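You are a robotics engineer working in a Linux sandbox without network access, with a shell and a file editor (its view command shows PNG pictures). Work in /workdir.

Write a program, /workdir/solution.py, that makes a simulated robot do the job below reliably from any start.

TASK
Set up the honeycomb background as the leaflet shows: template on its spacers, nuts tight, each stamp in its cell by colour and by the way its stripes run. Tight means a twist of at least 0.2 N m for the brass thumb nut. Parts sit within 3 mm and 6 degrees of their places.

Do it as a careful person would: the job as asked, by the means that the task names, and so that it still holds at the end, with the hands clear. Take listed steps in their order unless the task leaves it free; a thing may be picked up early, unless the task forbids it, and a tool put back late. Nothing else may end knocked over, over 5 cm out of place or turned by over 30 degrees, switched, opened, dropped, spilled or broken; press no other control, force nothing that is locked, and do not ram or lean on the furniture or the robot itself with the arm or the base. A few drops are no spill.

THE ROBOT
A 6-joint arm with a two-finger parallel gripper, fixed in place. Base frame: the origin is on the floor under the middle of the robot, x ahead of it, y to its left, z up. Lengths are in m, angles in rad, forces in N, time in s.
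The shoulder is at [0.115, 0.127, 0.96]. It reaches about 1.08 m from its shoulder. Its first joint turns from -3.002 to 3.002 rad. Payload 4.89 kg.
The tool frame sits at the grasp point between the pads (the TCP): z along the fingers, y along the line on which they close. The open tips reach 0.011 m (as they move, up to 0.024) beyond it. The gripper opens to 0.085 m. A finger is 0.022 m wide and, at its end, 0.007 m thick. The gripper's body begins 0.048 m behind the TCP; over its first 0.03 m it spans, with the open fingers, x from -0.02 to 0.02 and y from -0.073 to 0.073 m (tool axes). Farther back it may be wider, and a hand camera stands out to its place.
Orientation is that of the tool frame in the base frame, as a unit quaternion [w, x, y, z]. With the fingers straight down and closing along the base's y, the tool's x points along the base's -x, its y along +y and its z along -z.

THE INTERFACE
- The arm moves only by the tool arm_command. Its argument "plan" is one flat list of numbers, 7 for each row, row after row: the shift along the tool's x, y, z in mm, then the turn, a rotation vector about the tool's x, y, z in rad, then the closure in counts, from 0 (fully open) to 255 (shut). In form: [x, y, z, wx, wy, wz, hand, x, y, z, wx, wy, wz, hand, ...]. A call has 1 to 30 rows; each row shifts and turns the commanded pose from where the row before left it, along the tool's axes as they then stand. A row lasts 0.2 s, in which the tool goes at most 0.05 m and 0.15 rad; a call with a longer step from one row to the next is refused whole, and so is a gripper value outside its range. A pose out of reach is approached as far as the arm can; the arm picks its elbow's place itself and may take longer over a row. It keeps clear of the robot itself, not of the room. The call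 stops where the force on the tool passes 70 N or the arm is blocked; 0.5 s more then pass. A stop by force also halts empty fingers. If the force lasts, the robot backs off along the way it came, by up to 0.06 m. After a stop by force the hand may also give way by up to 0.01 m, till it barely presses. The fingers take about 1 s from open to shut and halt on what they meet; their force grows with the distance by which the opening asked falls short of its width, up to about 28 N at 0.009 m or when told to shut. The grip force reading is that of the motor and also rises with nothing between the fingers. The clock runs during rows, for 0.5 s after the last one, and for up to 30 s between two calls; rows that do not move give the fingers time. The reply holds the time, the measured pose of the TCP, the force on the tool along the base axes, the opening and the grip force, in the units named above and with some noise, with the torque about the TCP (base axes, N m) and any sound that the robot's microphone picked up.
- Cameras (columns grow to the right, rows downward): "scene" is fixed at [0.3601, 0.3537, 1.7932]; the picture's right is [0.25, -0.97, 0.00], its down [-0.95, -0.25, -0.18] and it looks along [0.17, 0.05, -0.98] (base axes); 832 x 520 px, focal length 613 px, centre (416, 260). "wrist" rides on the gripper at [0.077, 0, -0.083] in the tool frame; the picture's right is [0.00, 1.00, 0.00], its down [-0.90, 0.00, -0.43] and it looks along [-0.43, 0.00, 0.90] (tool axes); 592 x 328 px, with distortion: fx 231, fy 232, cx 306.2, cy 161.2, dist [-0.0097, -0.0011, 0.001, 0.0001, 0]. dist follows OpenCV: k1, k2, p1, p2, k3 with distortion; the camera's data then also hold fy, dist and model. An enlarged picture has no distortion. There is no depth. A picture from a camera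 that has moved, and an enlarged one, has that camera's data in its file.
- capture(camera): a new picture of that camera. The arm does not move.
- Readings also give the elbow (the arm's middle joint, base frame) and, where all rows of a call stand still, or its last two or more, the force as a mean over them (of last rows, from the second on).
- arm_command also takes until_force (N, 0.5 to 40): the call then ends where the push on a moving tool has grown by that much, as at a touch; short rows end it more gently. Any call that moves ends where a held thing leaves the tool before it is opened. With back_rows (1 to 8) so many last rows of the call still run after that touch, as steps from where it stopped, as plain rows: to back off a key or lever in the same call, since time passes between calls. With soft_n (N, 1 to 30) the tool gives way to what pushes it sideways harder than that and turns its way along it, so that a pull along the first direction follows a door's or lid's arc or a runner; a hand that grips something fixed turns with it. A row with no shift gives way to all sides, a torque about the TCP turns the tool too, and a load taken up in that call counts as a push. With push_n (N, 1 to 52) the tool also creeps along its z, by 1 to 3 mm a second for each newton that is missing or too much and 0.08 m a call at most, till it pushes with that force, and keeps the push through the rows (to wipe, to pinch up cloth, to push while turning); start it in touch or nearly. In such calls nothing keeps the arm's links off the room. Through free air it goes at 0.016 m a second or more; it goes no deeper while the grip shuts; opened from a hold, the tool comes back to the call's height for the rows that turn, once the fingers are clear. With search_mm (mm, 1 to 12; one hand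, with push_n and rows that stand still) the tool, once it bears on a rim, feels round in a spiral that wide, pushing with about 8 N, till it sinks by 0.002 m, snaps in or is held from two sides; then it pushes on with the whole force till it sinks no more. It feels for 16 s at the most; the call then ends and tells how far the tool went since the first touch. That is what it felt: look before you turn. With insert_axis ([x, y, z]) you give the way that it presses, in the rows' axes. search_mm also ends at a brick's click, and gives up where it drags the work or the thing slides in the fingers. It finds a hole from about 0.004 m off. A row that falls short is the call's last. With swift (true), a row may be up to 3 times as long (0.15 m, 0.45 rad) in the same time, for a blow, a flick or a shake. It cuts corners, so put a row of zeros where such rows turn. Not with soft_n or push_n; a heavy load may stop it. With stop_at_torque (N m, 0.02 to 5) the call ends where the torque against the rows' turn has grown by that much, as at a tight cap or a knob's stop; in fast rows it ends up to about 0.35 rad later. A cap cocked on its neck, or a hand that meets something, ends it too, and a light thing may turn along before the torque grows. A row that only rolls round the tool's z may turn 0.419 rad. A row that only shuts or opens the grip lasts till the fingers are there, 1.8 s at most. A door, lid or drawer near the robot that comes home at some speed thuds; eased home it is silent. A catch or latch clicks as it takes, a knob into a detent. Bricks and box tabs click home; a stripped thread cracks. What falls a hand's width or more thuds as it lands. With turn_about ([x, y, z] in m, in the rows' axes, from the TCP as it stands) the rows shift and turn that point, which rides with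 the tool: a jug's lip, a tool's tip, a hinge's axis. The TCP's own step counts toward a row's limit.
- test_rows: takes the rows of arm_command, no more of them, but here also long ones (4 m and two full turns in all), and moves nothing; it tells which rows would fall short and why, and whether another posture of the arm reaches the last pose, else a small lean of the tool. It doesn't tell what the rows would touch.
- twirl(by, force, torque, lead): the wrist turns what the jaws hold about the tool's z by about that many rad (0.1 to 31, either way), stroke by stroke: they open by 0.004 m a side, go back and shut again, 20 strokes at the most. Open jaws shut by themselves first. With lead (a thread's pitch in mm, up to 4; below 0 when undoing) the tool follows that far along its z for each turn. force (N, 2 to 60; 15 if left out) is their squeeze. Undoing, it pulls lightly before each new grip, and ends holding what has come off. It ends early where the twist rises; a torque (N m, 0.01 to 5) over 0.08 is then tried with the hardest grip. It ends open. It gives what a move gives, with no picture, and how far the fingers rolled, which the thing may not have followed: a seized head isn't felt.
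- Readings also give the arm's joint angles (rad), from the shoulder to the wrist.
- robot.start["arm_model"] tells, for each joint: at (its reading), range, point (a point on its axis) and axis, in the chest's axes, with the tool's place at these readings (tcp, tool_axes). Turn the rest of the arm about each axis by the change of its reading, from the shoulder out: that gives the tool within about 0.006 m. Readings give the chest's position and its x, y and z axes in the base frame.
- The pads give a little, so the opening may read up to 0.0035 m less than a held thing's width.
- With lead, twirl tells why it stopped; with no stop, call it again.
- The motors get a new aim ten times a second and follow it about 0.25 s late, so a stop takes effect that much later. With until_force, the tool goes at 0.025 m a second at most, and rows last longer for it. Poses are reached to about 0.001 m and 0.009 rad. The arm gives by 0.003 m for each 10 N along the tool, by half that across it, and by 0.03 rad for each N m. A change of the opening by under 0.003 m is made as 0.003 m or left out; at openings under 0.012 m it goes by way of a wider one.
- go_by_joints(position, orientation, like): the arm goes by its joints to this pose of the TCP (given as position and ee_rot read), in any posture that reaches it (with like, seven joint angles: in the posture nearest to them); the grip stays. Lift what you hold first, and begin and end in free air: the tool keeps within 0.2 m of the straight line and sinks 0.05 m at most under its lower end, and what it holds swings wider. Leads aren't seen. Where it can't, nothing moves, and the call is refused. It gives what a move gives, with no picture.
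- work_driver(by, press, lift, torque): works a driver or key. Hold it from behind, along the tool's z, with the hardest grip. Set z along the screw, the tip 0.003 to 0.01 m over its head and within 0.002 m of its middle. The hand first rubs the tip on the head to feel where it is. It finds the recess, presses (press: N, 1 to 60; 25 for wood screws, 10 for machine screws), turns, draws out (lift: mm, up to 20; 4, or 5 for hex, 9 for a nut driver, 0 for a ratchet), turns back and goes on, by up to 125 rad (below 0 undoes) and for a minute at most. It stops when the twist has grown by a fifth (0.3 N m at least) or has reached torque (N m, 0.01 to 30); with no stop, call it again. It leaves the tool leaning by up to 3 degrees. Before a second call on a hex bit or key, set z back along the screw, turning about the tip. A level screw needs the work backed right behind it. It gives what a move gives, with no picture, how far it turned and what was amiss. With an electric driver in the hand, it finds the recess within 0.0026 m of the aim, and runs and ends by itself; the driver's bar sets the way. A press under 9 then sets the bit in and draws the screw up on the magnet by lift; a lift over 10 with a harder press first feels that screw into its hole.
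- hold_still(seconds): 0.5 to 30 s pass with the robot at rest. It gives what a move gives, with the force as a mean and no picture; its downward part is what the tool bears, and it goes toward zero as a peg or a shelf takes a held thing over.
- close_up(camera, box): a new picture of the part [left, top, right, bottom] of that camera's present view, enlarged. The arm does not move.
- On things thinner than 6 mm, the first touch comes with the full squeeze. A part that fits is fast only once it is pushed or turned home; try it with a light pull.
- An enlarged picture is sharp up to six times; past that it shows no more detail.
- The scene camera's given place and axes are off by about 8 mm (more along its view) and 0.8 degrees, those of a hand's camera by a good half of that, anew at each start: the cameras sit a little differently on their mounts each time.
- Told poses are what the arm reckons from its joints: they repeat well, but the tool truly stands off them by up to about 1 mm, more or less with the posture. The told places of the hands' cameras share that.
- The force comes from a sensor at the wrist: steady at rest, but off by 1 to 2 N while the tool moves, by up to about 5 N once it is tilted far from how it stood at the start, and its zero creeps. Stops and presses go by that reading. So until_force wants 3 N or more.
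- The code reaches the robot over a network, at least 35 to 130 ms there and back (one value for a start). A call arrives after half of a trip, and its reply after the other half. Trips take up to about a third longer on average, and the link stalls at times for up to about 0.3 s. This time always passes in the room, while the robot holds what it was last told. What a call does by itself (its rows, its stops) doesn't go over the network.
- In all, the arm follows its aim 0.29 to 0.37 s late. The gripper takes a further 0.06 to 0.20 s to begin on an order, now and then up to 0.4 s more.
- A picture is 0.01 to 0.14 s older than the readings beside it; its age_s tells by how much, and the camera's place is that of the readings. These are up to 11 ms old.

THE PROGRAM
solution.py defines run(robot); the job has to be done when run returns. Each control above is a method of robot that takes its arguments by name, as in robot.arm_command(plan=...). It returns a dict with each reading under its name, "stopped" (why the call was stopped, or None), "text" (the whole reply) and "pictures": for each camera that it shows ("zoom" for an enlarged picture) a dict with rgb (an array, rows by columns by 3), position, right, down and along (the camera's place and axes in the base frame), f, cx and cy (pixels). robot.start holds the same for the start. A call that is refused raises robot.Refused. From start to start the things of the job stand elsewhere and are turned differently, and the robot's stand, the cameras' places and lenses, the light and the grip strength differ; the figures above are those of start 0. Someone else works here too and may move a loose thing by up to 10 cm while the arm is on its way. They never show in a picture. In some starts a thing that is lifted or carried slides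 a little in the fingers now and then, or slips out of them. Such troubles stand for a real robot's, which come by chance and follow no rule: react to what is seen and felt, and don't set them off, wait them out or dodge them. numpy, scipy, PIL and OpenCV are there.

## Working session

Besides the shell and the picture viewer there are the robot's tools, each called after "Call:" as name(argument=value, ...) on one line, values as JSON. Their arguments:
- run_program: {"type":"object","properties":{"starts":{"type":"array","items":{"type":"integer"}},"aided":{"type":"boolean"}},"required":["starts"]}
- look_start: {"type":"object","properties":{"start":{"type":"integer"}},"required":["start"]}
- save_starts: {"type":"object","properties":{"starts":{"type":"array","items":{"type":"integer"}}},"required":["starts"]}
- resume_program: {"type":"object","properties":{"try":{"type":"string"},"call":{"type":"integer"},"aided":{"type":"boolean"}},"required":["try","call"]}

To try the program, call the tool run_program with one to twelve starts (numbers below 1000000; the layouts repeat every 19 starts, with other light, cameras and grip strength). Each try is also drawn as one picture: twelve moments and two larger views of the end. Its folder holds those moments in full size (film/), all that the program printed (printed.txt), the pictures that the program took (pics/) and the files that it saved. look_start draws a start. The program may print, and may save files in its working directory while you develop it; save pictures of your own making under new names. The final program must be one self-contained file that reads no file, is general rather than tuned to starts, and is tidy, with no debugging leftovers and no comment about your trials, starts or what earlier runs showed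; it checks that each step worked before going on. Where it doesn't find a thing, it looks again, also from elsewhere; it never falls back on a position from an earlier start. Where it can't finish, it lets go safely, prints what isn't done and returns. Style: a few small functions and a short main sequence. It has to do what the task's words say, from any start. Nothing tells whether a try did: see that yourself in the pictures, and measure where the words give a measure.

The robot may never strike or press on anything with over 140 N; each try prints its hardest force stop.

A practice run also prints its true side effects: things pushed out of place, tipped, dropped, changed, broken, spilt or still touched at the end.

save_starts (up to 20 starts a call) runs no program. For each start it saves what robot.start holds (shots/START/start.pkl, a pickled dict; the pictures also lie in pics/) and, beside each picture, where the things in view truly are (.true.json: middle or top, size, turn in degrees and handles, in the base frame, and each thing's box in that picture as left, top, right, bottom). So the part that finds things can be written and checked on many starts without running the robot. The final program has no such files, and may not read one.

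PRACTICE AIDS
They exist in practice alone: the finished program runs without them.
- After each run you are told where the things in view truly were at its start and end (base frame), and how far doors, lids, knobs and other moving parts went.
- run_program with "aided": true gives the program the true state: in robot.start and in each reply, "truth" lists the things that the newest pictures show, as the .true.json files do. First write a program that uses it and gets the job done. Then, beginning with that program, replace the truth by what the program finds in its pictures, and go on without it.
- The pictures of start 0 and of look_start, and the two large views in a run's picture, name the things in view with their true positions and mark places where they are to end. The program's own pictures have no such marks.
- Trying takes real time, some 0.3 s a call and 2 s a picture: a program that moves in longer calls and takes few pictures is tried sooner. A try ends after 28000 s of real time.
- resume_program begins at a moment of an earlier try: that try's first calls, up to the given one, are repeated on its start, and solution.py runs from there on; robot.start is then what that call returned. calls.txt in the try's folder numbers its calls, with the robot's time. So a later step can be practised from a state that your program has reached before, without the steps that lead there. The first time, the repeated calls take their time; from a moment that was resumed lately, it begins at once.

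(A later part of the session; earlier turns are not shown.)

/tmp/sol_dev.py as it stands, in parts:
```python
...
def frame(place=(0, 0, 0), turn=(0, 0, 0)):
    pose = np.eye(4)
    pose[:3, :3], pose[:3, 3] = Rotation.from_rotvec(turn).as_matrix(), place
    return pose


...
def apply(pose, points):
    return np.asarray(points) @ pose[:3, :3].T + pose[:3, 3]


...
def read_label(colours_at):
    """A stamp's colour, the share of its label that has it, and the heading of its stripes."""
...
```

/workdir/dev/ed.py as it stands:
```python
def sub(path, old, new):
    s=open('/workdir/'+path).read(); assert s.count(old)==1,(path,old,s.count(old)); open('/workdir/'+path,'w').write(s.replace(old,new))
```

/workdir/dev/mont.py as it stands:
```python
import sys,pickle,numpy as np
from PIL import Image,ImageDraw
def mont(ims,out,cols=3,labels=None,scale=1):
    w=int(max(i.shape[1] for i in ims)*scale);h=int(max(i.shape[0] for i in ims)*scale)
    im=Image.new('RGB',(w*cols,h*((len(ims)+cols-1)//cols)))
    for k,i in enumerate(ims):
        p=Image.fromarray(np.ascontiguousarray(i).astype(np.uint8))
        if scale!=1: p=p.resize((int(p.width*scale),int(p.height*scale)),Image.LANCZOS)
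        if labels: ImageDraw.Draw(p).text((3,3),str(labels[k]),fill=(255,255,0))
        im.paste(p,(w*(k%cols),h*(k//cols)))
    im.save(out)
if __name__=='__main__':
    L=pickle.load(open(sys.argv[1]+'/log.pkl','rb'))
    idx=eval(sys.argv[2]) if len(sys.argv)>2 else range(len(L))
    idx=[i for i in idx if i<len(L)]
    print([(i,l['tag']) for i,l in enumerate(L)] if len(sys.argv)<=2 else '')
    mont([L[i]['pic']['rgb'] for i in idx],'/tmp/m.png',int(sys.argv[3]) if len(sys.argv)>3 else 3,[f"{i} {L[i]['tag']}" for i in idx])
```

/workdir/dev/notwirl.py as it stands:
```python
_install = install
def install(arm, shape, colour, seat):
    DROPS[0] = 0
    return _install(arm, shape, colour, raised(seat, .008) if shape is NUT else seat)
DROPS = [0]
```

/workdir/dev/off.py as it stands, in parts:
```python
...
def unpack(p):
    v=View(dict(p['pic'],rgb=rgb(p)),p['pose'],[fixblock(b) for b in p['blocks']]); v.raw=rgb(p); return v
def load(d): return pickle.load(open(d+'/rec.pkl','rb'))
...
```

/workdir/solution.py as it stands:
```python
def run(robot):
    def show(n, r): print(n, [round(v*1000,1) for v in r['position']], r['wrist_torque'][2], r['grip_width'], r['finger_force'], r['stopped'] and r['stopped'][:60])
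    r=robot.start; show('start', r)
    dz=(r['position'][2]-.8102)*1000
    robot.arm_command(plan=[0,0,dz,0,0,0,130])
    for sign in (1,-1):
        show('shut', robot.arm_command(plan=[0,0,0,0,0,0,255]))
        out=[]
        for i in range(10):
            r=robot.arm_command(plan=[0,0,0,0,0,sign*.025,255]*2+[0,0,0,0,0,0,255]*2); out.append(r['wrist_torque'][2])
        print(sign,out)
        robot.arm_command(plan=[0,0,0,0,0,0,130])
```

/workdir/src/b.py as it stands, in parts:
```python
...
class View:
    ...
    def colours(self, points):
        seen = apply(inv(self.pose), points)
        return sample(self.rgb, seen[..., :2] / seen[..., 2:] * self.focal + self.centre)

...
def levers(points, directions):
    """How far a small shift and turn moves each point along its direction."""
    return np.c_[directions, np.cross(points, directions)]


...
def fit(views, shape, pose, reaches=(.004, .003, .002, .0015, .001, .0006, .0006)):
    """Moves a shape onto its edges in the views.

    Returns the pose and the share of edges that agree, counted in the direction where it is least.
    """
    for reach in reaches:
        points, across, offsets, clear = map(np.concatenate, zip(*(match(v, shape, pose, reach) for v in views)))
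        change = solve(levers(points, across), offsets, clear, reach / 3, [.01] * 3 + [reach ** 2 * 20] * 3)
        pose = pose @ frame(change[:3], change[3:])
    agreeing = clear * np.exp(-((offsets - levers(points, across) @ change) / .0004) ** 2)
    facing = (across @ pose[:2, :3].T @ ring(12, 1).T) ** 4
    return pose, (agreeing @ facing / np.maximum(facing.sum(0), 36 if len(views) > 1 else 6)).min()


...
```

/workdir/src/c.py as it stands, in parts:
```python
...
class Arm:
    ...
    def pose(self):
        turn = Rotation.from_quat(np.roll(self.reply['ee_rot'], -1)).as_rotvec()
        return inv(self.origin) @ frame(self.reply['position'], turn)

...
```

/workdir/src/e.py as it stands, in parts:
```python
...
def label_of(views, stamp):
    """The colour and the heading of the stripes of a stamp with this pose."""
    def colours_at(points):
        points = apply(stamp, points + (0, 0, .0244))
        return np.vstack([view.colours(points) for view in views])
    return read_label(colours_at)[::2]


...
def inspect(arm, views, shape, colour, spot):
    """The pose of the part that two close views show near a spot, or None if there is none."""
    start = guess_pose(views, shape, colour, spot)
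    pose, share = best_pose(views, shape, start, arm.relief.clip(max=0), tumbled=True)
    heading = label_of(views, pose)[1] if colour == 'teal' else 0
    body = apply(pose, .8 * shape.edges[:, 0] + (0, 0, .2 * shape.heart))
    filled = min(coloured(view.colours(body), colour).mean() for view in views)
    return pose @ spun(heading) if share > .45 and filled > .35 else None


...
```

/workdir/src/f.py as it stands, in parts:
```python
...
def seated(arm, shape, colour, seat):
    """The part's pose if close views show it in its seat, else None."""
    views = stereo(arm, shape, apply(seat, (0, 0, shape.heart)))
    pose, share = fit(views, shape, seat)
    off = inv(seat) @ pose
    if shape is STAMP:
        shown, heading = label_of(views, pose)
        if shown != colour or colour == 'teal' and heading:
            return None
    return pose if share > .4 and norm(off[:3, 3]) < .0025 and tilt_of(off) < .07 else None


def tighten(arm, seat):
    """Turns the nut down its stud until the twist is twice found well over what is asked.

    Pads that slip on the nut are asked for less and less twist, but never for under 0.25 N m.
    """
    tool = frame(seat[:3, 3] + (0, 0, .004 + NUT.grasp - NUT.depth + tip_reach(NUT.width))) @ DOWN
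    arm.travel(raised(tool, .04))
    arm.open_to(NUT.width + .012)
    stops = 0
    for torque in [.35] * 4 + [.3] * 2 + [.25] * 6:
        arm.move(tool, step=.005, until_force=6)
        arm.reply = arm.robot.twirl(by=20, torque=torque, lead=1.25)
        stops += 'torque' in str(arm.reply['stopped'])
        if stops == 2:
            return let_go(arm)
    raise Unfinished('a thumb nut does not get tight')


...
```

View /tmp/m.png

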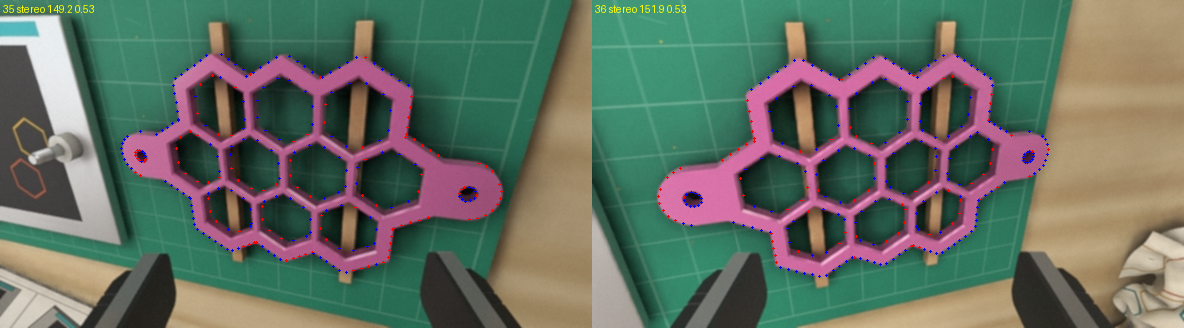

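```bash
cd /workdir; python - <<'E'
exec(open('dev/ed.py').read())
sub('src/b.py','''    agreeing = clear * np.exp(-((offsets - levers(points, across) @ change) / .0004) ** 2)
''','''    agreeing = clear * np.exp(-((offsets - levers(points, across) @ change) / max(.0004, shape.size / 280)) ** 2)
''')
E
cat > /tmp/t.py <<'E'
exec(open('/workdir/dev/off.py').read())
pos=[];neg=[];T=[];Tn=[]
for d in sorted(glob.glob('runs/022*')):
    R=load(d); L={r['n']:r for r in R if r['tag']=='look'}; k=0
    for r in R:
        if r['tag']=='fit' and r['shape']=='template' and len(r['ns'])==2:
            vs=[unpack(L[n]['view']) for n in r['ns']]; T.append(fit(vs,TEMPLATE,r['pose'])[1]); Tn.append(max(fit(vs,TEMPLATE,r['pose']@frame(s,(0,0,a)))[1] for s,a in (((.04,0,0),0),((.02,.0346,0),0),((.02,.0346,0),np.pi/3))))
        if r['tag']=='fit' and r['who']=='seated' and r['shape']=='stamp' and r['share']>.4:
            vs=[unpack(L[n]['view']) for n in r['ns']]
            def lab(p):
                return read_label(lambda pts: np.vstack([v.colours(apply(p,pts+(0,0,.0244))) for v in vs]))[1]
            pos.append((r['share'],lab(r['pose']))); k+=1
            if k<10:
                c=min(CELLS[k:],key=lambda c:norm(r['start'][:2,3]-c)); s=frame((*c,0)); p,sh=fit(vs,STAMP,s); neg.append((sh,lab(p),norm((inv(s)@p)[:3,3])*1000))
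print('template',np.sort(T)[:6],np.median(T),'wrong',np.sort(Tn)[-5:])
pos,neg=np.array(pos),np.array(neg); print('pos',np.sort(pos,0)[:5].T); print('neg',np.sort(neg,0)[-5:].T, neg[neg[:,2]<2.5])
E
OMP_NUM_THREADS=1 python /tmp/t.py
```

```text
template [0.73 0.77 0.78 0.79 0.82 0.83] 0.8861215967786538 wrong [0.49 0.49 0.5  0.5  0.51]
pos [[0.49 0.51 0.54 0.54 0.55]
 [0.77 0.78 0.78 0.79 0.79]]
neg [[0.29 0.3  0.31 0.31 0.33]
 [0.   0.   0.16 0.16 0.18]
 [6.88 7.22 7.33 7.69 7.83]] [[0.25 0.   1.99]
 [0.31 0.   1.52]
 [0.2  0.   2.46]
 [0.19 0.   0.92]
 [0.27 0.   2.07]
 [0.28 0.   2.41]
 [0.24 0.   1.5 ]
 [0.26 0.   1.68]
 [0.26 0.   2.21]
 [0.24 0.   2.3 ]
 [0.24 0.   1.5 ]]
```

```bash
cd /workdir; python - <<'E'
exec(open('dev/ed.py').read())
sub('src/b.py','shape.size / 280','shape.size / 350')
sub('src/e.py','''    """The colour and the heading of the stripes of a stamp with this pose."""''','''    """The label of a stamp with this pose, as read_label gives it."""''')
sub('src/e.py','''    return read_label(colours_at)[::2]''','''    return read_label(colours_at)''')
sub('src/e.py','''label_of(views, pose)[1] if''','''label_of(views, pose)[2] if''')
sub('src/f.py','''        shown, heading = label_of(views, pose)
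        if shown != colour or colour == 'teal' and heading:
            return None
    return pose if share > .4 and''','''        shown, coverage, heading = label_of(views, pose)
        if shown != colour or coverage < .45 or colour == 'teal' and heading:
            return None
    return pose if share > .33 and''')
E
OMP_NUM_THREADS=1 python /tmp/t.py | head -1; grep -h "fit seated" -A1 runs/02[02]*/log.txt | grep -B1 "seated False" | grep "fit seated" | sed 's/  */ /g' | awk '{print}' | cut -c1-120 | grep -v "at \[ *-\?\(99\|100\)\.[0-9] *-\?0\.[0-9]* *2[45]" | head -20
```

```text
template [0.64 0.7  0.72 0.73 0.77 0.79] 0.8569849234832733 wrong [0.46 0.47 0.47 0.47 0.47]
[ 175.2] fit seated [37, 38] 0.12 off [ -4.5 -0.4 -0.1 -44.2 -69.7 -36.2] at [-4.5 -0.4 9.9]
[ 192.0] fit seated [37, 38] 0.64 off [ -0.1 -0.1 5. -17.5 40.3 -1.7] at [-0.1 -0.1 15. ]
[ 249.8] fit seated [44, 45] 0.58 off [ -0.2 0.2 4.8 -15.5 40. -0.9] at [-0.2 0.2 14.8]
[ 285.9] fit seated [51, 52] 0.54 off [ -0.2 0.2 4.8 -11.2 40.5 -0.4] at [-0.2 0.2 14.8]
[ 414.2] fit seated [84, 85] 0.18 off [ -2.8 -1.7 -1.8 -56.1 58.6 -25.6] at [40.4 30.6 -1.8]
[ 231.2] fit seated [46, 47] 0.64 off [ 0.5 0.1 4.5 -14.9 -37. 2.4] at [ 0.5 0.1 14.5]
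[ 350.7] fit seated [70, 71] 0.86 off [-0.2 -0.3 -8. 5.7 3.2 1.6] at [-100.2 -0.3 26. ]
[ 61.1] fit seated [16, 17] 0.08 off [ 4.7 -2.4 -2.6 -393.2 -305.8 -12.6] at [-95.3 -2.4 -2.6]
[ 325.7] fit seated [64, 65] 0.8 off [-0. -0.2 -7.9 5. 2.9 21.5] at [100. -0.2 26.1]
[ 141.4] fit seated [29, 30] 0.07 off [ 0.8 1.7 -2.2 -17.4 7.6 10.1] at [0.8 1.7 7.8]
[ 221.4] fit seated [46, 47] 0.86 off [-0. -0.1 -8.9 9.1 -1.9 9.6] at [-100. -0.1 25.1]
[ 299.9] fit seated [62, 63] 0.27 off [ -1.2 4.1 -4.8 313.2 20.4 119.6] at [98.8 4.1 29.2]
[ 705.4] fit seated [131, 132] 0.28 off [ 2.5 -3. 1.5 -36.3 -48.3 -12.2] at [-56.6 -3.1 1.5]
[ 215.3] fit seated [40, 41] 0.85 off [ 0. -0.1 -8.9 15.5 6.4 -19.2] at [-100. -0.1 25.1]
[ 493.9] fit seated [94, 95] 0.25 off [ 1.4 0.1 1. -12.6 13.9 2.5] at [-18.8 -1.3 1. ]
[ 171.2] fit seated [34, 35] 0.81 off [-0.4 -0. 4.8 -2.7 41.1 -2.7] at [-0.4 -0. 14.8]
[ 247.2] fit seated [51, 52] 0.89 off [-0. -0.2 -8.2 7.1 1.8 -1.6] at [-100. -0.2 25.8]
[ 375.6] fit seated [79, 80] 0.13 off [ -3.2 -0.8 2.9 -8.1 42.1 -53.4] at [-0.6 31.5 2.9]
[ 190.6] fit seated [38, 39] 0.11 off [ 2.4 2.3 4.4 204.1 -139.9 3.5] at [-97.6 2.3 30.4]
[ 194.6] fit seated [40, 41] 0.18 off [ -0.9 -2.9 -7.9 -230.8 83.1 45.9] at [-100.9 -2.9 10.1]
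```

```bash
cd /workdir; python - <<'E'
exec(open('dev/ed.py').read())
sub('src/f.py','''        if stops == 2:
''','''        if stops == 2 or arm.opening < .02:
''')
sub('dev/drops.py','> 1300','> 1900')
E
cat src/*.py dev/shim.py dev/notwirl.py dev/drops.py > solution.py; python -c "import solution"
```

```text
(no output)
```

Call:
run_program(starts=[228,229,231,234,235,236,237,240,241,242,244,246], aided=true)

```text
start 228: the program ran to its end; ended at 969 s after 507 calls; force stops 0; side effects: none; picture: runs/024_start228/film.png
truly, at the start (base frame, m): honeycomb template middle [0.382, 0.686, 0.761], turned -45.0 degrees; white spacer middle [0.223, 0.612, 0.754], turned 73.0 degrees; gold hexagon stamp middle [0.697, 0.357, 0.774], turned -40.0 degrees; copper hexagon stamp middle [0.746, 0.407, 0.774], turned -54.0 degrees; striped hexagon stamp middle [0.7, 0.255, 0.774], turned -45.0 degrees; copper hexagon stamp middle [0.75, 0.304, 0.774], turned -33.0 degrees; gold hexagon stamp middle [0.799, 0.354, 0.774], turned -49.0 degrees; gold hexagon stamp middle [0.753, 0.202, 0.774], turned -40.0 degrees; copper hexagon stamp middle [0.814, 0.233, 0.774], turned -39.0 degrees; striped hexagon stamp middle [0.852, 0.301, 0.774], turned -45.0 degrees; copper hexagon stamp middle [0.606, 0.204, 0.774], turned 53.0 degrees; gold hexagon stamp middle [0.647, 0.308, 0.774], turned -49.0 degrees; brass thumb nut middle [0.355, 0.571, 0.757], turned 96.0 degrees; brass thumb nut middle [0.355, 0.393, 0.753], turned 126.0 degrees; green project board middle [0.537, 0.467, 0.748], turned -45.0 degrees; stamp platform middle [0.569, 0.499, 0.77], turned -45.0 degrees
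truly, at the end (base frame, m): honeycomb template middle [0.562, 0.488, 0.774], turned -58.0 degrees; white spacer middle [0.616, 0.404, 0.765], turned 57.0 degrees; gold hexagon stamp middle [0.697, 0.357, 0.774], turned -40.0 degrees; copper hexagon stamp middle [0.76, 0.41, 0.774], turned -40.0 degrees; striped hexagon stamp middle [0.7, 0.255, 0.774], turned -45.0 degrees; copper hexagon stamp middle [0.75, 0.304, 0.774], turned -33.0 degrees; gold hexagon stamp middle [0.799, 0.354, 0.774], turned -49.0 degrees; gold hexagon stamp middle [0.753, 0.202, 0.774], turned -40.0 degrees; copper hexagon stamp middle [0.814, 0.233, 0.774], turned -39.0 degrees; striped hexagon stamp middle [0.852, 0.301, 0.774], turned -45.0 degrees; gold hexagon stamp middle [0.647, 0.308, 0.774], turned -49.0 degrees; brass thumb nut middle [0.73, 0.399, 0.757], turned 19.0 degrees; brass thumb nut middle [0.643, 0.422, 0.768], turned 59.0 degrees; stamp platform middle [0.563, 0.488, 0.77], turned -58.0 degrees; green project board middle [0.537, 0.467, 0.748], turned -45.0 degrees; honeycomb leaflet middle [0.775, 0.709, 0.873], turned -50.0 degrees
Not done: nuts, stamps (the gold thumb nut does not go into its place).

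start 229: the program ran to its end; ended at 984 s after 627 calls; force stops 0; side effects: none; picture: runs/024_start229/film.png
truly, at the start (base frame, m): honeycomb template middle [0.346, 0.792, 0.761], turned -45.0 degrees; white spacer middle [0.13, 0.714, 0.754], turned -99.0 degrees; white spacer middle [0.198, 0.646, 0.754], turned 71.0 degrees; gold hexagon stamp middle [0.661, 0.463, 0.774], turned -40.0 degrees; copper hexagon stamp middle [0.711, 0.513, 0.774], turned -54.0 degrees; striped hexagon stamp middle [0.631, 0.337, 0.774], turned -150.0 degrees; copper hexagon stamp middle [0.73, 0.411, 0.774], turned 122.0 degrees; gold hexagon stamp middle [0.764, 0.46, 0.774], turned -49.0 degrees; gold hexagon stamp middle [0.762, 0.213, 0.765], turned 91.0 degrees; copper hexagon stamp middle [0.767, 0.357, 0.774], turned -54.0 degrees; striped hexagon stamp middle [0.83, 0.39, 0.774], turned -66.0 degrees; copper hexagon stamp middle [0.545, 0.381, 0.774], turned -54.0 degrees; gold hexagon stamp middle [0.612, 0.414, 0.774], turned -49.0 degrees; brass thumb nut middle [0.274, 0.612, 0.757], turned 165.0 degrees; brass thumb nut middle [0.363, 0.513, 0.757], turned -162.0 degrees
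truly, at the end (base frame, m): honeycomb template middle [0.534, 0.604, 0.774], turned -45.0 degrees; white spacer middle [0.604, 0.533, 0.765], turned 30.0 degrees; white spacer middle [0.462, 0.674, 0.765], turned 105.0 degrees; gold hexagon stamp middle [0.52, 0.618, 0.785], turned -46.0 degrees; copper hexagon stamp middle [0.509, 0.579, 0.785], turned -46.0 degrees; striped hexagon stamp middle [0.586, 0.6, 0.785], turned 15.0 degrees; copper hexagon stamp middle [0.491, 0.646, 0.785], turned -104.0 degrees; gold hexagon stamp middle [0.548, 0.59, 0.785], turned -46.0 degrees; gold hexagon stamp middle [0.539, 0.551, 0.785], turned 75.0 degrees; copper hexagon stamp middle [0.577, 0.562, 0.785], turned -44.0 degrees; striped hexagon stamp middle [0.481, 0.608, 0.785], turned 136.0 degrees; copper hexagon stamp middle [0.558, 0.629, 0.785], turned -45.0 degrees; gold hexagon stamp middle [0.53, 0.656, 0.785], turned -45.0 degrees; brass thumb nut middle [0.605, 0.534, 0.793], turned 146.0 degrees; brass thumb nut middle [0.462, 0.674, 0.793], turned -167.0 degrees; stamp platform middle [0.534, 0.604, 0.77], turned -45.0 degrees

start 231: the program ran to its end; ended at 547 s after 388 calls; force stops 0; side effects: none; picture: runs/024_start231/film.png
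truly, at the start (base frame, m): honeycomb template middle [0.346, 0.863, 0.761], turned -45.0 degrees; white spacer middle [0.142, 0.75, 0.749], turned 142.0 degrees; white spacer middle [0.231, 0.776, 0.754], turned 70.0 degrees; gold hexagon stamp middle [0.661, 0.534, 0.774], turned -40.0 degrees; copper hexagon stamp middle [0.694, 0.605, 0.774], turned 20.0 degrees; striped hexagon stamp middle [0.665, 0.431, 0.774], turned -45.0 degrees; copper hexagon stamp middle [0.714, 0.481, 0.774], turned -33.0 degrees; gold hexagon stamp middle [0.764, 0.53, 0.774], turned -49.0 degrees; gold hexagon stamp middle [0.852, 0.354, 0.765], turned -104.0 degrees; copper hexagon stamp middle [0.776, 0.405, 0.774], turned 62.0 degrees; striped hexagon stamp middle [0.817, 0.477, 0.774], turned -45.0 degrees; copper hexagon stamp middle [0.561, 0.402, 0.774], turned -136.0 degrees; gold hexagon stamp middle [0.63, 0.484, 0.774], turned 130.0 degrees; brass thumb nut middle [0.231, 0.661, 0.753], turned -40.0 degrees; brass thumb nut middle [0.366, 0.616, 0.757], turned 123.0 degrees
truly, at the end (base frame, m): honeycomb template middle [0.534, 0.675, 0.774], turned -45.0 degrees; gold hexagon stamp middle [0.661, 0.534, 0.774], turned -40.0 degrees; copper hexagon stamp middle [0.694, 0.605, 0.774], turned 20.0 degrees; striped hexagon stamp middle [0.665, 0.431, 0.774], turned -45.0 degrees; copper hexagon stamp middle [0.561, 0.402, 0.774], turned -136.0 degrees; gold hexagon stamp middle [0.63, 0.484, 0.774], turned 130.0 degrees; brass thumb nut middle [0.464, 0.746, 0.786], turned -85.0 degrees; brass thumb nut middle [0.366, 0.616, 0.757], turned 123.0 degrees; stamp platform middle [0.534, 0.675, 0.77], turned -45.0 degrees; green project board middle [0.502, 0.643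, 0.748], turned -45.0 degrees; honeycomb leaflet middle [0.679, 0.926, 0.873], turned -44.0 degrees
Not done: nuts, stamps (the gold thumb nut does not go into its place).

start 234: the program ran to its end; ended at 950 s after 633 calls; force stops 0; side effects: none; picture: runs/024_start234/film.png
truly, at the start (base frame, m): honeycomb template middle [0.346, 0.721, 0.761], turned -45.0 degrees; white spacer middle [0.177, 0.651, 0.754], turned 7.0 degrees; white spacer middle [0.194, 0.581, 0.754], turned -123.0 degrees; gold hexagon stamp middle [0.661, 0.392, 0.774], turned -40.0 degrees; copper hexagon stamp middle [0.728, 0.444, 0.774], turned 27.0 degrees; striped hexagon stamp middle [0.654, 0.278, 0.774], turned 164.0 degrees; copper hexagon stamp middle [0.714, 0.339, 0.774], turned -33.0 degrees; gold hexagon stamp middle [0.764, 0.389, 0.774], turned -49.0 degrees; gold hexagon stamp middle [0.791, 0.21, 0.769], turned -93.0 degrees; copper hexagon stamp middle [0.767, 0.286, 0.774], turned -54.0 degrees; striped hexagon stamp middle [0.817, 0.336, 0.774], turned -45.0 degrees; copper hexagon stamp middle [0.508, 0.276, 0.774], turned 115.0 degrees; gold hexagon stamp middle [0.622, 0.335, 0.774], turned 27.0 degrees; brass thumb nut middle [0.322, 0.526, 0.757], turned 40.0 degrees; brass thumb nut middle [0.402, 0.432, 0.757], turned 59.0 degrees; green project board middle [0.502, 0.502, 0.748], turned -45.0 degrees
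truly, at the end (base frame, m): honeycomb template middle [0.535, 0.534, 0.774], turned -45.0 degrees; gold hexagon stamp middle [0.52, 0.548, 0.785], turned -105.0 degrees; copper hexagon stamp middle [0.559, 0.558, 0.785], turned 15.0 degrees; striped hexagon stamp middle [0.587, 0.53, 0.785], turned -165.0 degrees; copper hexagon stamp middle [0.492, 0.576, 0.785], turned -45.0 degrees; gold hexagon stamp middle [0.548, 0.52, 0.785], turned -45.0 degrees; gold hexagon stamp middle [0.539, 0.482, 0.785], turned -45.0 degrees; copper hexagon stamp middle [0.51, 0.509, 0.785], turned -45.0 degrees; striped hexagon stamp middle [0.481, 0.537, 0.785], turned 135.0 degrees; copper hexagon stamp middle [0.576, 0.491, 0.785], turned -165.0 degrees; gold hexagon stamp middle [0.53, 0.586, 0.785], turned 15.0 degrees; brass thumb nut middle [0.463, 0.605, 0.793], turned 55.0 degrees; brass thumb nut middle [0.605, 0.463, 0.793], turned 54.0 degrees; stamp platform middle [0.534, 0.534, 0.77], turned -45.0 degrees; green project board middle [0.502, 0.502, 0.748], turned -45.0 degrees; honeycomb leaflet middle [0.778, 0.66, 0.873], turned -38.0 degrees

start 235: the program ran to its end; ended at 860 s after 505 calls; force stops 0; side effects: none; picture: runs/024_start235/film.png
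truly, at the start (base frame, m): honeycomb template middle [0.488, 0.721, 0.761], turned -45.0 degrees; white spacer middle [0.334, 0.601, 0.754], turned -38.0 degrees; white spacer middle [0.412, 0.596, 0.754], turned -7.0 degrees; gold hexagon stamp middle [0.783, 0.411, 0.774], turned 38.0 degrees; copper hexagon stamp middle [0.852, 0.442, 0.774], turned -54.0 degrees; striped hexagon stamp middle [0.806, 0.29, 0.774], turned -45.0 degrees; copper hexagon stamp middle [0.873, 0.327, 0.774], turned 124.0 degrees; gold hexagon stamp middle [0.905, 0.389, 0.774], turned -49.0 degrees; gold hexagon stamp middle [0.945, 0.196, 0.765], turned 125.0 degrees; copper hexagon stamp middle [0.909, 0.286, 0.774], turned -54.0 degrees; striped hexagon stamp middle [0.958, 0.336, 0.774], turned -45.0 degrees; copper hexagon stamp middle [0.739, 0.268, 0.774], turned -170.0 degrees; gold hexagon stamp middle [0.759, 0.331, 0.774], turned -46.0 degrees; brass thumb nut middle [0.428, 0.532, 0.757], turned -104.0 degrees; brass thumb nut middle [0.456, 0.462, 0.757], turned 142.0 degrees; green project board middle [0.643, 0.502, 0.748], turned -45.0 degrees
truly, at the end (base frame, m): honeycomb template middle [0.675, 0.534, 0.774], turned -45.0 degrees; white spacer middle [0.604, 0.605, 0.765], turned -14.0 degrees; gold hexagon stamp middle [0.783, 0.411, 0.774], turned 38.0 degrees; copper hexagon stamp middle [0.852, 0.442, 0.774], turned -54.0 degrees; striped hexagon stamp middle [0.806, 0.29, 0.774], turned -45.0 degrees; copper hexagon stamp middle [0.873, 0.327, 0.774], turned 124.0 degrees; gold hexagon stamp middle [0.905, 0.389, 0.774], turned -49.0 degrees; gold hexagon stamp middle [0.945, 0.196, 0.765], turned 125.0 degrees; copper hexagon stamp middle [0.909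, 0.286, 0.774], turned -54.0 degrees; striped hexagon stamp middle [0.958, 0.336, 0.774], turned -45.0 degrees; copper hexagon stamp middle [0.739, 0.268, 0.774], turned -170.0 degrees; gold hexagon stamp middle [0.759, 0.331, 0.774], turned -46.0 degrees; brass thumb nut middle [0.637, 0.622, 0.768], turned -21.0 degrees; brass thumb nut middle [0.605, 0.605, 0.793], turned 153.0 degrees; stamp platform middle [0.675, 0.534, 0.77], turned -45.0 degrees; green project board middle [0.643, 0.502, 0.748], turned -45.0 degrees
Not done: nuts, stamps (the gold thumb nut does not go into its place).

start 236: the program ran to its end; ended at 1451 s after 846 calls; force stops 0; side effects: none; picture: runs/024_start236/film.png
truly, at the start (base frame, m): honeycomb template middle [0.311, 0.827, 0.761], turned -45.0 degrees; white spacer middle [0.138, 0.801, 0.754], turned 153.0 degrees; white spacer middle [0.194, 0.698, 0.754], turned 69.0 degrees; gold hexagon stamp middle [0.626, 0.499, 0.774], turned -40.0 degrees; copper hexagon stamp middle [0.697, 0.551, 0.774], turned 99.0 degrees; striped hexagon stamp middle [0.612, 0.378, 0.774], turned 102.0 degrees; copper hexagon stamp middle [0.665, 0.43, 0.774], turned -136.0 degrees; gold hexagon stamp middle [0.728, 0.495, 0.774], turned -49.0 degrees; gold hexagon stamp middle [0.785, 0.295, 0.765], turned -129.0 degrees; copper hexagon stamp middle [0.732, 0.392, 0.774], turned -54.0 degrees; striped hexagon stamp middle [0.781, 0.442, 0.774], turned -45.0 degrees; copper hexagon stamp middle [0.472, 0.38, 0.774], turned -4.0 degrees; gold hexagon stamp middle [0.552, 0.469, 0.774], turned -132.0 degrees; brass thumb nut middle [0.213, 0.607, 0.753], turned -52.0 degrees; brass thumb nut middle [0.301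, 0.655, 0.757], turned 91.0 degrees; green project board middle [0.467, 0.608, 0.748], turned -45.0 degrees
truly, at the end (base frame, m): honeycomb template middle [0.498, 0.64, 0.774], turned -45.0 degrees; gold hexagon stamp middle [0.485, 0.654, 0.785], turned -44.0 degrees; copper hexagon stamp middle [0.541, 0.597, 0.785], turned 135.0 degrees; striped hexagon stamp middle [0.551, 0.636, 0.785], turned -165.0 degrees; copper hexagon stamp middle [0.456, 0.683, 0.785], turned 135.0 degrees; gold hexagon stamp middle [0.513, 0.626, 0.785], turned -48.0 degrees; gold hexagon stamp middle [0.502, 0.588, 0.785], turned -105.0 degrees; copper hexagon stamp middle [0.474, 0.615, 0.785], turned -45.0 degrees; striped hexagon stamp middle [0.446, 0.644, 0.785], turned -45.0 degrees; copper hexagon stamp middle [0.523, 0.664, 0.785], turned 15.0 degrees; gold hexagon stamp middle [0.495, 0.693, 0.785], turned 75.0 degrees; brass thumb nut middle [0.569, 0.569, 0.793], turned -106.0 degrees; brass thumb nut middle [0.428, 0.711, 0.793], turned 95.0 degrees; stamp platform middle [0.499, 0.64, 0.77], turned -45.0 degrees; green project board middle [0.467, 0.608, 0.748], turned -45.0 degrees; honeycomb leaflet middle [0.763, 0.799, 0.873], turned -64.0 degrees

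start 237: the program ran to its end; ended at 922 s after 582 calls; force stops 0; side effects: none; picture: runs/024_start237/film.png
truly, at the start (base frame, m): honeycomb template middle [0.311, 0.827, 0.761], turned -45.0 degrees; white spacer middle [0.093, 0.761, 0.754], turned 0.0 degrees; white spacer middle [0.216, 0.725, 0.754], turned -45.0 degrees; gold hexagon stamp middle [0.626, 0.499, 0.774], turned -40.0 degrees; copper hexagon stamp middle [0.659, 0.571, 0.774], turned 102.0 degrees; striped hexagon stamp middle [0.629, 0.396, 0.774], turned -45.0 degrees; copper hexagon stamp middle [0.679, 0.445, 0.774], turned -33.0 degrees; gold hexagon stamp middle [0.728, 0.495, 0.774], turned -49.0 degrees; gold hexagon stamp middle [0.701, 0.26, 0.769], turned 6.0 degrees; copper hexagon stamp middle [0.732, 0.392, 0.774], turned -54.0 degrees; striped hexagon stamp middle [0.781, 0.442, 0.774], turned -45.0 degrees; copper hexagon stamp middle [0.466, 0.418, 0.774], turned 13.0 degrees; gold hexagon stamp middle [0.576, 0.449, 0.774], turned -49.0 degrees; brass thumb nut middle [0.182, 0.661, 0.757], turned -132.0 degrees; brass thumb nut middle [0.267, 0.657, 0.757], turned -152.0 degrees; green project board middle [0.467, 0.608, 0.748], turned -45.0 degrees
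truly, at the end (base frame, m): honeycomb template middle [0.498, 0.64, 0.774], turned -45.0 degrees; gold hexagon stamp middle [0.495, 0.692, 0.785], turned -45.0 degrees; copper hexagon stamp middle [0.523, 0.665, 0.785], turned 74.0 degrees; striped hexagon stamp middle [0.552, 0.637, 0.785], turned 16.0 degrees; copper hexagon stamp middle [0.541, 0.598, 0.785], turned -45.0 degrees; gold hexagon stamp middle [0.484, 0.654, 0.785], turned -45.0 degrees; gold hexagon stamp middle [0.512, 0.626, 0.785], turned 75.0 degrees; copper hexagon stamp middle [0.475, 0.616, 0.785], turned -45.0 degrees; striped hexagon stamp middle [0.446, 0.644, 0.785], turned -45.0 degrees; copper hexagon stamp middle [0.456, 0.683, 0.785], turned 15.0 degrees; gold hexagon stamp middle [0.502, 0.587, 0.785], turned 15.0 degrees; brass thumb nut middle [0.569, 0.569, 0.793], turned -130.0 degrees; brass thumb nut middle [0.428, 0.711, 0.793], turned -142.0 degrees; stamp platform middle [0.499, 0.64, 0.77], turned -45.0 degrees; green project board middle [0.467, 0.608, 0.748], turned -45.0 degrees; honeycomb leaflet middle [0.693, 0.814, 0.873], turned -44.0 degrees

start 240: the program ran to its end; ended at 974 s after 604 calls; force stops 0; side effects: none; picture: runs/024_start240/film.png
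truly, at the start (base frame, m): honeycomb template middle [0.488, 0.792, 0.761], turned -45.0 degrees; white spacer middle [0.308, 0.688, 0.754], turned -9.0 degrees; white spacer middle [0.371, 0.617, 0.754], turned 27.0 degrees; gold hexagon stamp middle [0.803, 0.463, 0.774], turned -40.0 degrees; copper hexagon stamp middle [0.852, 0.513, 0.774], turned -54.0 degrees; striped hexagon stamp middle [0.831, 0.353, 0.774], turned 149.0 degrees; copper hexagon stamp middle [0.856, 0.41, 0.774], turned -33.0 degrees; gold hexagon stamp middle [0.905, 0.46, 0.774], turned -49.0 degrees; gold hexagon stamp middle [0.921, 0.244, 0.765], turned -156.0 degrees; copper hexagon stamp middle [0.893, 0.333, 0.774], turned 27.0 degrees; striped hexagon stamp middle [0.948, 0.402, 0.774], turned 29.0 degrees; copper hexagon stamp middle [0.65, 0.309, 0.769], turned -119.0 degrees; gold hexagon stamp middle [0.753, 0.414, 0.774], turned -49.0 degrees; brass thumb nut middle [0.43, 0.621, 0.757], turned 50.0 degrees; brass thumb nut middle [0.478, 0.494, 0.752], turned -69.0 degrees; green project board middle [0.643, 0.573, 0.748], turned -45.0 degrees
truly, at the end (base frame, m): honeycomb template middle [0.675, 0.605, 0.774], turned -45.0 degrees; gold hexagon stamp middle [0.689, 0.591, 0.785], turned -45.0 degrees; copper hexagon stamp middle [0.717, 0.563, 0.785], turned -45.0 degrees; striped hexagon stamp middle [0.622, 0.608, 0.785], turned -45.0 degrees; copper hexagon stamp middle [0.7, 0.629, 0.785], turned -45.0 degrees; gold hexagon stamp middle [0.661, 0.619, 0.785], turned -44.0 degrees; gold hexagon stamp middle [0.678, 0.552, 0.785], turned -165.0 degrees; copper hexagon stamp middle [0.633, 0.647, 0.785], turned 15.0 degrees; striped hexagon stamp middle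 [0.728, 0.601, 0.785], turned 15.0 degrees; copper hexagon stamp middle [0.651, 0.58, 0.785], turned -106.0 degrees; gold hexagon stamp middle [0.672, 0.657, 0.785], turned -45.0 degrees; brass thumb nut middle [0.605, 0.675, 0.793], turned 51.0 degrees; brass thumb nut middle [0.746, 0.534, 0.793], turned -17.0 degrees; stamp platform middle [0.675, 0.605, 0.77], turned -45.0 degrees; green project board middle [0.643, 0.573, 0.748], turned -45.0 degrees; honeycomb leaflet middle [0.859, 0.827, 0.873], turned -58.0 degrees

start 241: the program ran to its end; ended at 1191 s after 741 calls; force stops 0; side effects: none; picture: runs/024_start241/film.png
truly, at the start (base frame, m): honeycomb template middle [0.382, 0.827, 0.761], turned -45.0 degrees; white spacer middle [0.175, 0.72, 0.749], turned -44.0 degrees; white spacer middle [0.233, 0.664, 0.745], turned 101.0 degrees; gold hexagon stamp middle [0.679, 0.513, 0.774], turned 177.0 degrees; copper hexagon stamp middle [0.735, 0.578, 0.774], turned -174.0 degrees; striped hexagon stamp middle [0.7, 0.396, 0.774], turned -45.0 degrees; copper hexagon stamp middle [0.75, 0.445, 0.774], turned -33.0 degrees; gold hexagon stamp middle [0.799, 0.495, 0.774], turned -49.0 degrees; gold hexagon stamp middle [0.733, 0.304, 0.774], turned 172.0 degrees; copper hexagon stamp middle [0.803, 0.392, 0.774], turned -54.0 degrees; striped hexagon stamp middle [0.852, 0.442, 0.774], turned -45.0 degrees; copper hexagon stamp middle [0.547, 0.371, 0.774], turned 55.0 degrees; gold hexagon stamp middle [0.651, 0.436, 0.774], turned 131.0 degrees; brass thumb nut middle [0.31, 0.694, 0.757], turned 85.0 degrees; brass thumb nut middle [0.29, 0.601, 0.753], turned -41.0 degrees
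truly, at the end (base frame, m): honeycomb template middle [0.57, 0.64, 0.774], turned -45.0 degrees; gold hexagon stamp middle [0.566, 0.693, 0.785], turned -164.0 degrees; copper hexagon stamp middle [0.594, 0.665, 0.785], turned -165.0 degrees; striped hexagon stamp middle [0.623, 0.637, 0.785], turned 15.0 degrees; copper hexagon stamp middle [0.546, 0.616, 0.785], turned -45.0 degrees; gold hexagon stamp middle [0.584, 0.626, 0.785], turned -46.0 degrees; gold hexagon stamp middle [0.555, 0.654, 0.785], turned -165.0 degrees; copper hexagon stamp middle [0.612, 0.598, 0.785], turned -45.0 degrees; striped hexagon stamp middle [0.517, 0.644, 0.785], turned -45.0 degrees; copper hexagon stamp middle [0.527, 0.683, 0.785], turned 76.0 degrees; gold hexagon stamp middle [0.573, 0.588, 0.785], turned 135.0 degrees; brass thumb nut middle [0.499, 0.711, 0.793], turned 73.0 degrees; brass thumb nut middle [0.64, 0.569, 0.793], turned -129.0 degrees; stamp platform middle [0.569, 0.64, 0.77], turned -45.0 degrees; green project board middle [0.537, 0.608, 0.748], turned -45.0 degrees; honeycomb leaflet middle [0.695, 0.923, 0.873], turned -30.0 degrees

start 242: the program ran to its end; ended at 1251 s after 733 calls; force stops 0; side effects: none; picture: runs/024_start242/film.png
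truly, at the start (base frame, m): honeycomb template middle [0.382, 0.827, 0.761], turned -45.0 degrees; white spacer middle [0.212, 0.783, 0.754], turned 82.0 degrees; white spacer middle [0.215, 0.704, 0.754], turned -119.0 degrees; gold hexagon stamp middle [0.697, 0.499, 0.774], turned -40.0 degrees; copper hexagon stamp middle [0.731, 0.581, 0.774], turned -59.0 degrees; striped hexagon stamp middle [0.663, 0.394, 0.774], turned -38.0 degrees; copper hexagon stamp middle [0.75, 0.445, 0.774], turned -33.0 degrees; gold hexagon stamp middle [0.799, 0.495, 0.774], turned -49.0 degrees; gold hexagon stamp middle [0.767, 0.29, 0.774], turned -37.0 degrees; copper hexagon stamp middle [0.804, 0.405, 0.774], turned 152.0 degrees; striped hexagon stamp middle [0.852, 0.442, 0.774], turned -45.0 degrees; copper hexagon stamp middle [0.565, 0.325, 0.77], turned 72.0 degrees; gold hexagon stamp middle [0.647, 0.449, 0.774], turned -49.0 degrees; brass thumb nut middle [0.302, 0.63, 0.757], turned -105.0 degrees; brass thumb nut middle [0.419, 0.553, 0.757], turned -143.0 degrees
truly, at the end (base frame, m): honeycomb template middle [0.569, 0.64, 0.774], turned -45.0 degrees; gold hexagon stamp middle [0.555, 0.654, 0.785], turned -44.0 degrees; copper hexagon stamp middle [0.594, 0.665, 0.785], turned -45.0 degrees; striped hexagon stamp middle [0.622, 0.637, 0.785], turned 15.0 degrees; copper hexagon stamp middle [0.612, 0.598, 0.785], turned -45.0 degrees; gold hexagon stamp middle [0.573, 0.588, 0.785], turned -45.0 degrees; gold hexagon stamp middle [0.584, 0.626, 0.785], turned 75.0 degrees; copper hexagon stamp middle [0.545, 0.616, 0.785], turned 135.0 degrees; striped hexagon stamp middle [0.517, 0.644, 0.785], turned -45.0 degrees; copper hexagon stamp middle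 [0.527, 0.683, 0.785], turned -164.0 degrees; gold hexagon stamp middle [0.566, 0.693, 0.785], turned -45.0 degrees; brass thumb nut middle [0.64, 0.569, 0.793], turned -99.0 degrees; brass thumb nut middle [0.499, 0.711, 0.793], turned -142.0 degrees; stamp platform middle [0.569, 0.64, 0.77], turned -45.0 degrees; green project board middle [0.537, 0.608, 0.748], turned -45.0 degrees; honeycomb leaflet middle [0.761, 0.848, 0.873], turned -51.0 degrees

start 244: the program ran to its end; ended at 708 s after 453 calls; force stops 0; side effects: none; picture: runs/024_start244/film.png
truly, at the start (base frame, m): honeycomb template middle [0.311, 0.757, 0.761], turned -45.0 degrees; white spacer middle [0.126, 0.741, 0.754], turned -128.0 degrees; white spacer middle [0.165, 0.7, 0.754], turned 26.0 degrees; gold hexagon stamp middle [0.614, 0.44, 0.774], turned 157.0 degrees; copper hexagon stamp middle [0.675, 0.477, 0.774], turned -54.0 degrees; striped hexagon stamp middle [0.616, 0.322, 0.774], turned 65.0 degrees; copper hexagon stamp middle [0.679, 0.375, 0.774], turned -33.0 degrees; gold hexagon stamp middle [0.728, 0.424, 0.774], turned -49.0 degrees; gold hexagon stamp middle [0.829, 0.26, 0.765], turned 4.0 degrees; copper hexagon stamp middle [0.732, 0.322, 0.774], turned -54.0 degrees; striped hexagon stamp middle [0.781, 0.384, 0.774], turned 176.0 degrees; copper hexagon stamp middle [0.525, 0.257, 0.774], turned -122.0 degrees; gold hexagon stamp middle [0.576, 0.378, 0.774], turned -49.0 degrees; brass thumb nut middle [0.269, 0.583, 0.757], turned 177.0 degrees; brass thumb nut middle [0.311, 0.559, 0.757], turned -45.0 degrees
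truly, at the end (base frame, m): honeycomb template middle [0.498, 0.57, 0.774], turned -45.0 degrees; gold hexagon stamp middle [0.484, 0.584, 0.785], turned 135.0 degrees; copper hexagon stamp middle [0.523, 0.594, 0.785], turned -45.0 degrees; striped hexagon stamp middle [0.551, 0.566, 0.785], turned 14.0 degrees; copper hexagon stamp middle [0.456, 0.612, 0.785], turned -45.0 degrees; gold hexagon stamp middle [0.512, 0.556, 0.785], turned -47.0 degrees; gold hexagon stamp middle [0.501, 0.517, 0.785], turned 14.0 degrees; copper hexagon stamp middle [0.54, 0.527, 0.785], turned -46.0 degrees; striped hexagon stamp middle [0.445, 0.574, 0.785], turned 135.0 degrees; copper hexagon stamp middle [0.474, 0.546, 0.785], turned -105.0 degrees; gold hexagon stamp middle [0.494, 0.622, 0.785], turned -45.0 degrees; brass thumb nut middle [0.428, 0.64, 0.793], turned 174.0 degrees; brass thumb nut middle [0.569, 0.498, 0.793], turned -47.0 degrees; stamp platform middle [0.498, 0.569, 0.77], turned -45.0 degrees; green project board middle [0.467, 0.537, 0.748], turned -45.0 degrees; honeycomb leaflet middle [0.667, 0.825, 0.873], turned -43.0 degrees

start 246: the program ran to its end; ended at 765 s after 506 calls; force stops 0; side effects: none; picture: runs/024_start246/film.png
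truly, at the start (base frame, m): honeycomb template middle [0.346, 0.792, 0.761], turned -45.0 degrees; white spacer middle [0.172, 0.75, 0.754], turned 170.0 degrees; white spacer middle [0.194, 0.67, 0.754], turned -100.0 degrees; gold hexagon stamp middle [0.631, 0.47, 0.774], turned 73.0 degrees; copper hexagon stamp middle [0.711, 0.513, 0.774], turned -54.0 degrees; striped hexagon stamp middle [0.665, 0.361, 0.774], turned -45.0 degrees; copper hexagon stamp middle [0.712, 0.421, 0.774], turned -1.0 degrees; gold hexagon stamp middle [0.764, 0.46, 0.774], turned -49.0 degrees; gold hexagon stamp middle [0.706, 0.269, 0.774], turned -154.0 degrees; copper hexagon stamp middle [0.767, 0.357, 0.774], turned -54.0 degrees; striped hexagon stamp middle [0.817, 0.407, 0.774], turned -45.0 degrees; copper hexagon stamp middle [0.581, 0.332, 0.774], turned -150.0 degrees; gold hexagon stamp middle [0.554, 0.409, 0.774], turned 138.0 degrees; brass thumb nut middle [0.26, 0.603, 0.757], turned -129.0 degrees; brass thumb nut middle [0.313, 0.556, 0.757], turned 178.0 degrees
truly, at the end (base frame, m): honeycomb template middle [0.534, 0.605, 0.774], turned -45.0 degrees; gold hexagon stamp middle [0.537, 0.553, 0.785], turned 75.0 degrees; copper hexagon stamp middle [0.576, 0.562, 0.785], turned -45.0 degrees; striped hexagon stamp middle [0.481, 0.609, 0.785], turned -45.0 degrees; copper hexagon stamp middle [0.558, 0.629, 0.785], turned 15.0 degrees; gold hexagon stamp middle [0.548, 0.591, 0.785], turned -46.0 degrees; gold hexagon stamp middle [0.519, 0.619, 0.785], turned -165.0 degrees; copper hexagon stamp middle [0.492, 0.647, 0.785], turned -45.0 degrees; striped hexagon stamp middle [0.586, 0.601, 0.785], turned 15.0 degrees; copper hexagon stamp middle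 [0.51, 0.581, 0.785], turned -165.0 degrees; gold hexagon stamp middle [0.53, 0.658, 0.785], turned 135.0 degrees; brass thumb nut middle [0.605, 0.534, 0.793], turned -134.0 degrees; brass thumb nut middle [0.463, 0.675, 0.793], turned -175.0 degrees; stamp platform middle [0.534, 0.605, 0.77], turned -45.0 degrees; green project board middle [0.502, 0.573, 0.748], turned -45.0 degrees; honeycomb leaflet middle [0.71, 0.798, 0.873], turned -47.0 degrees
```

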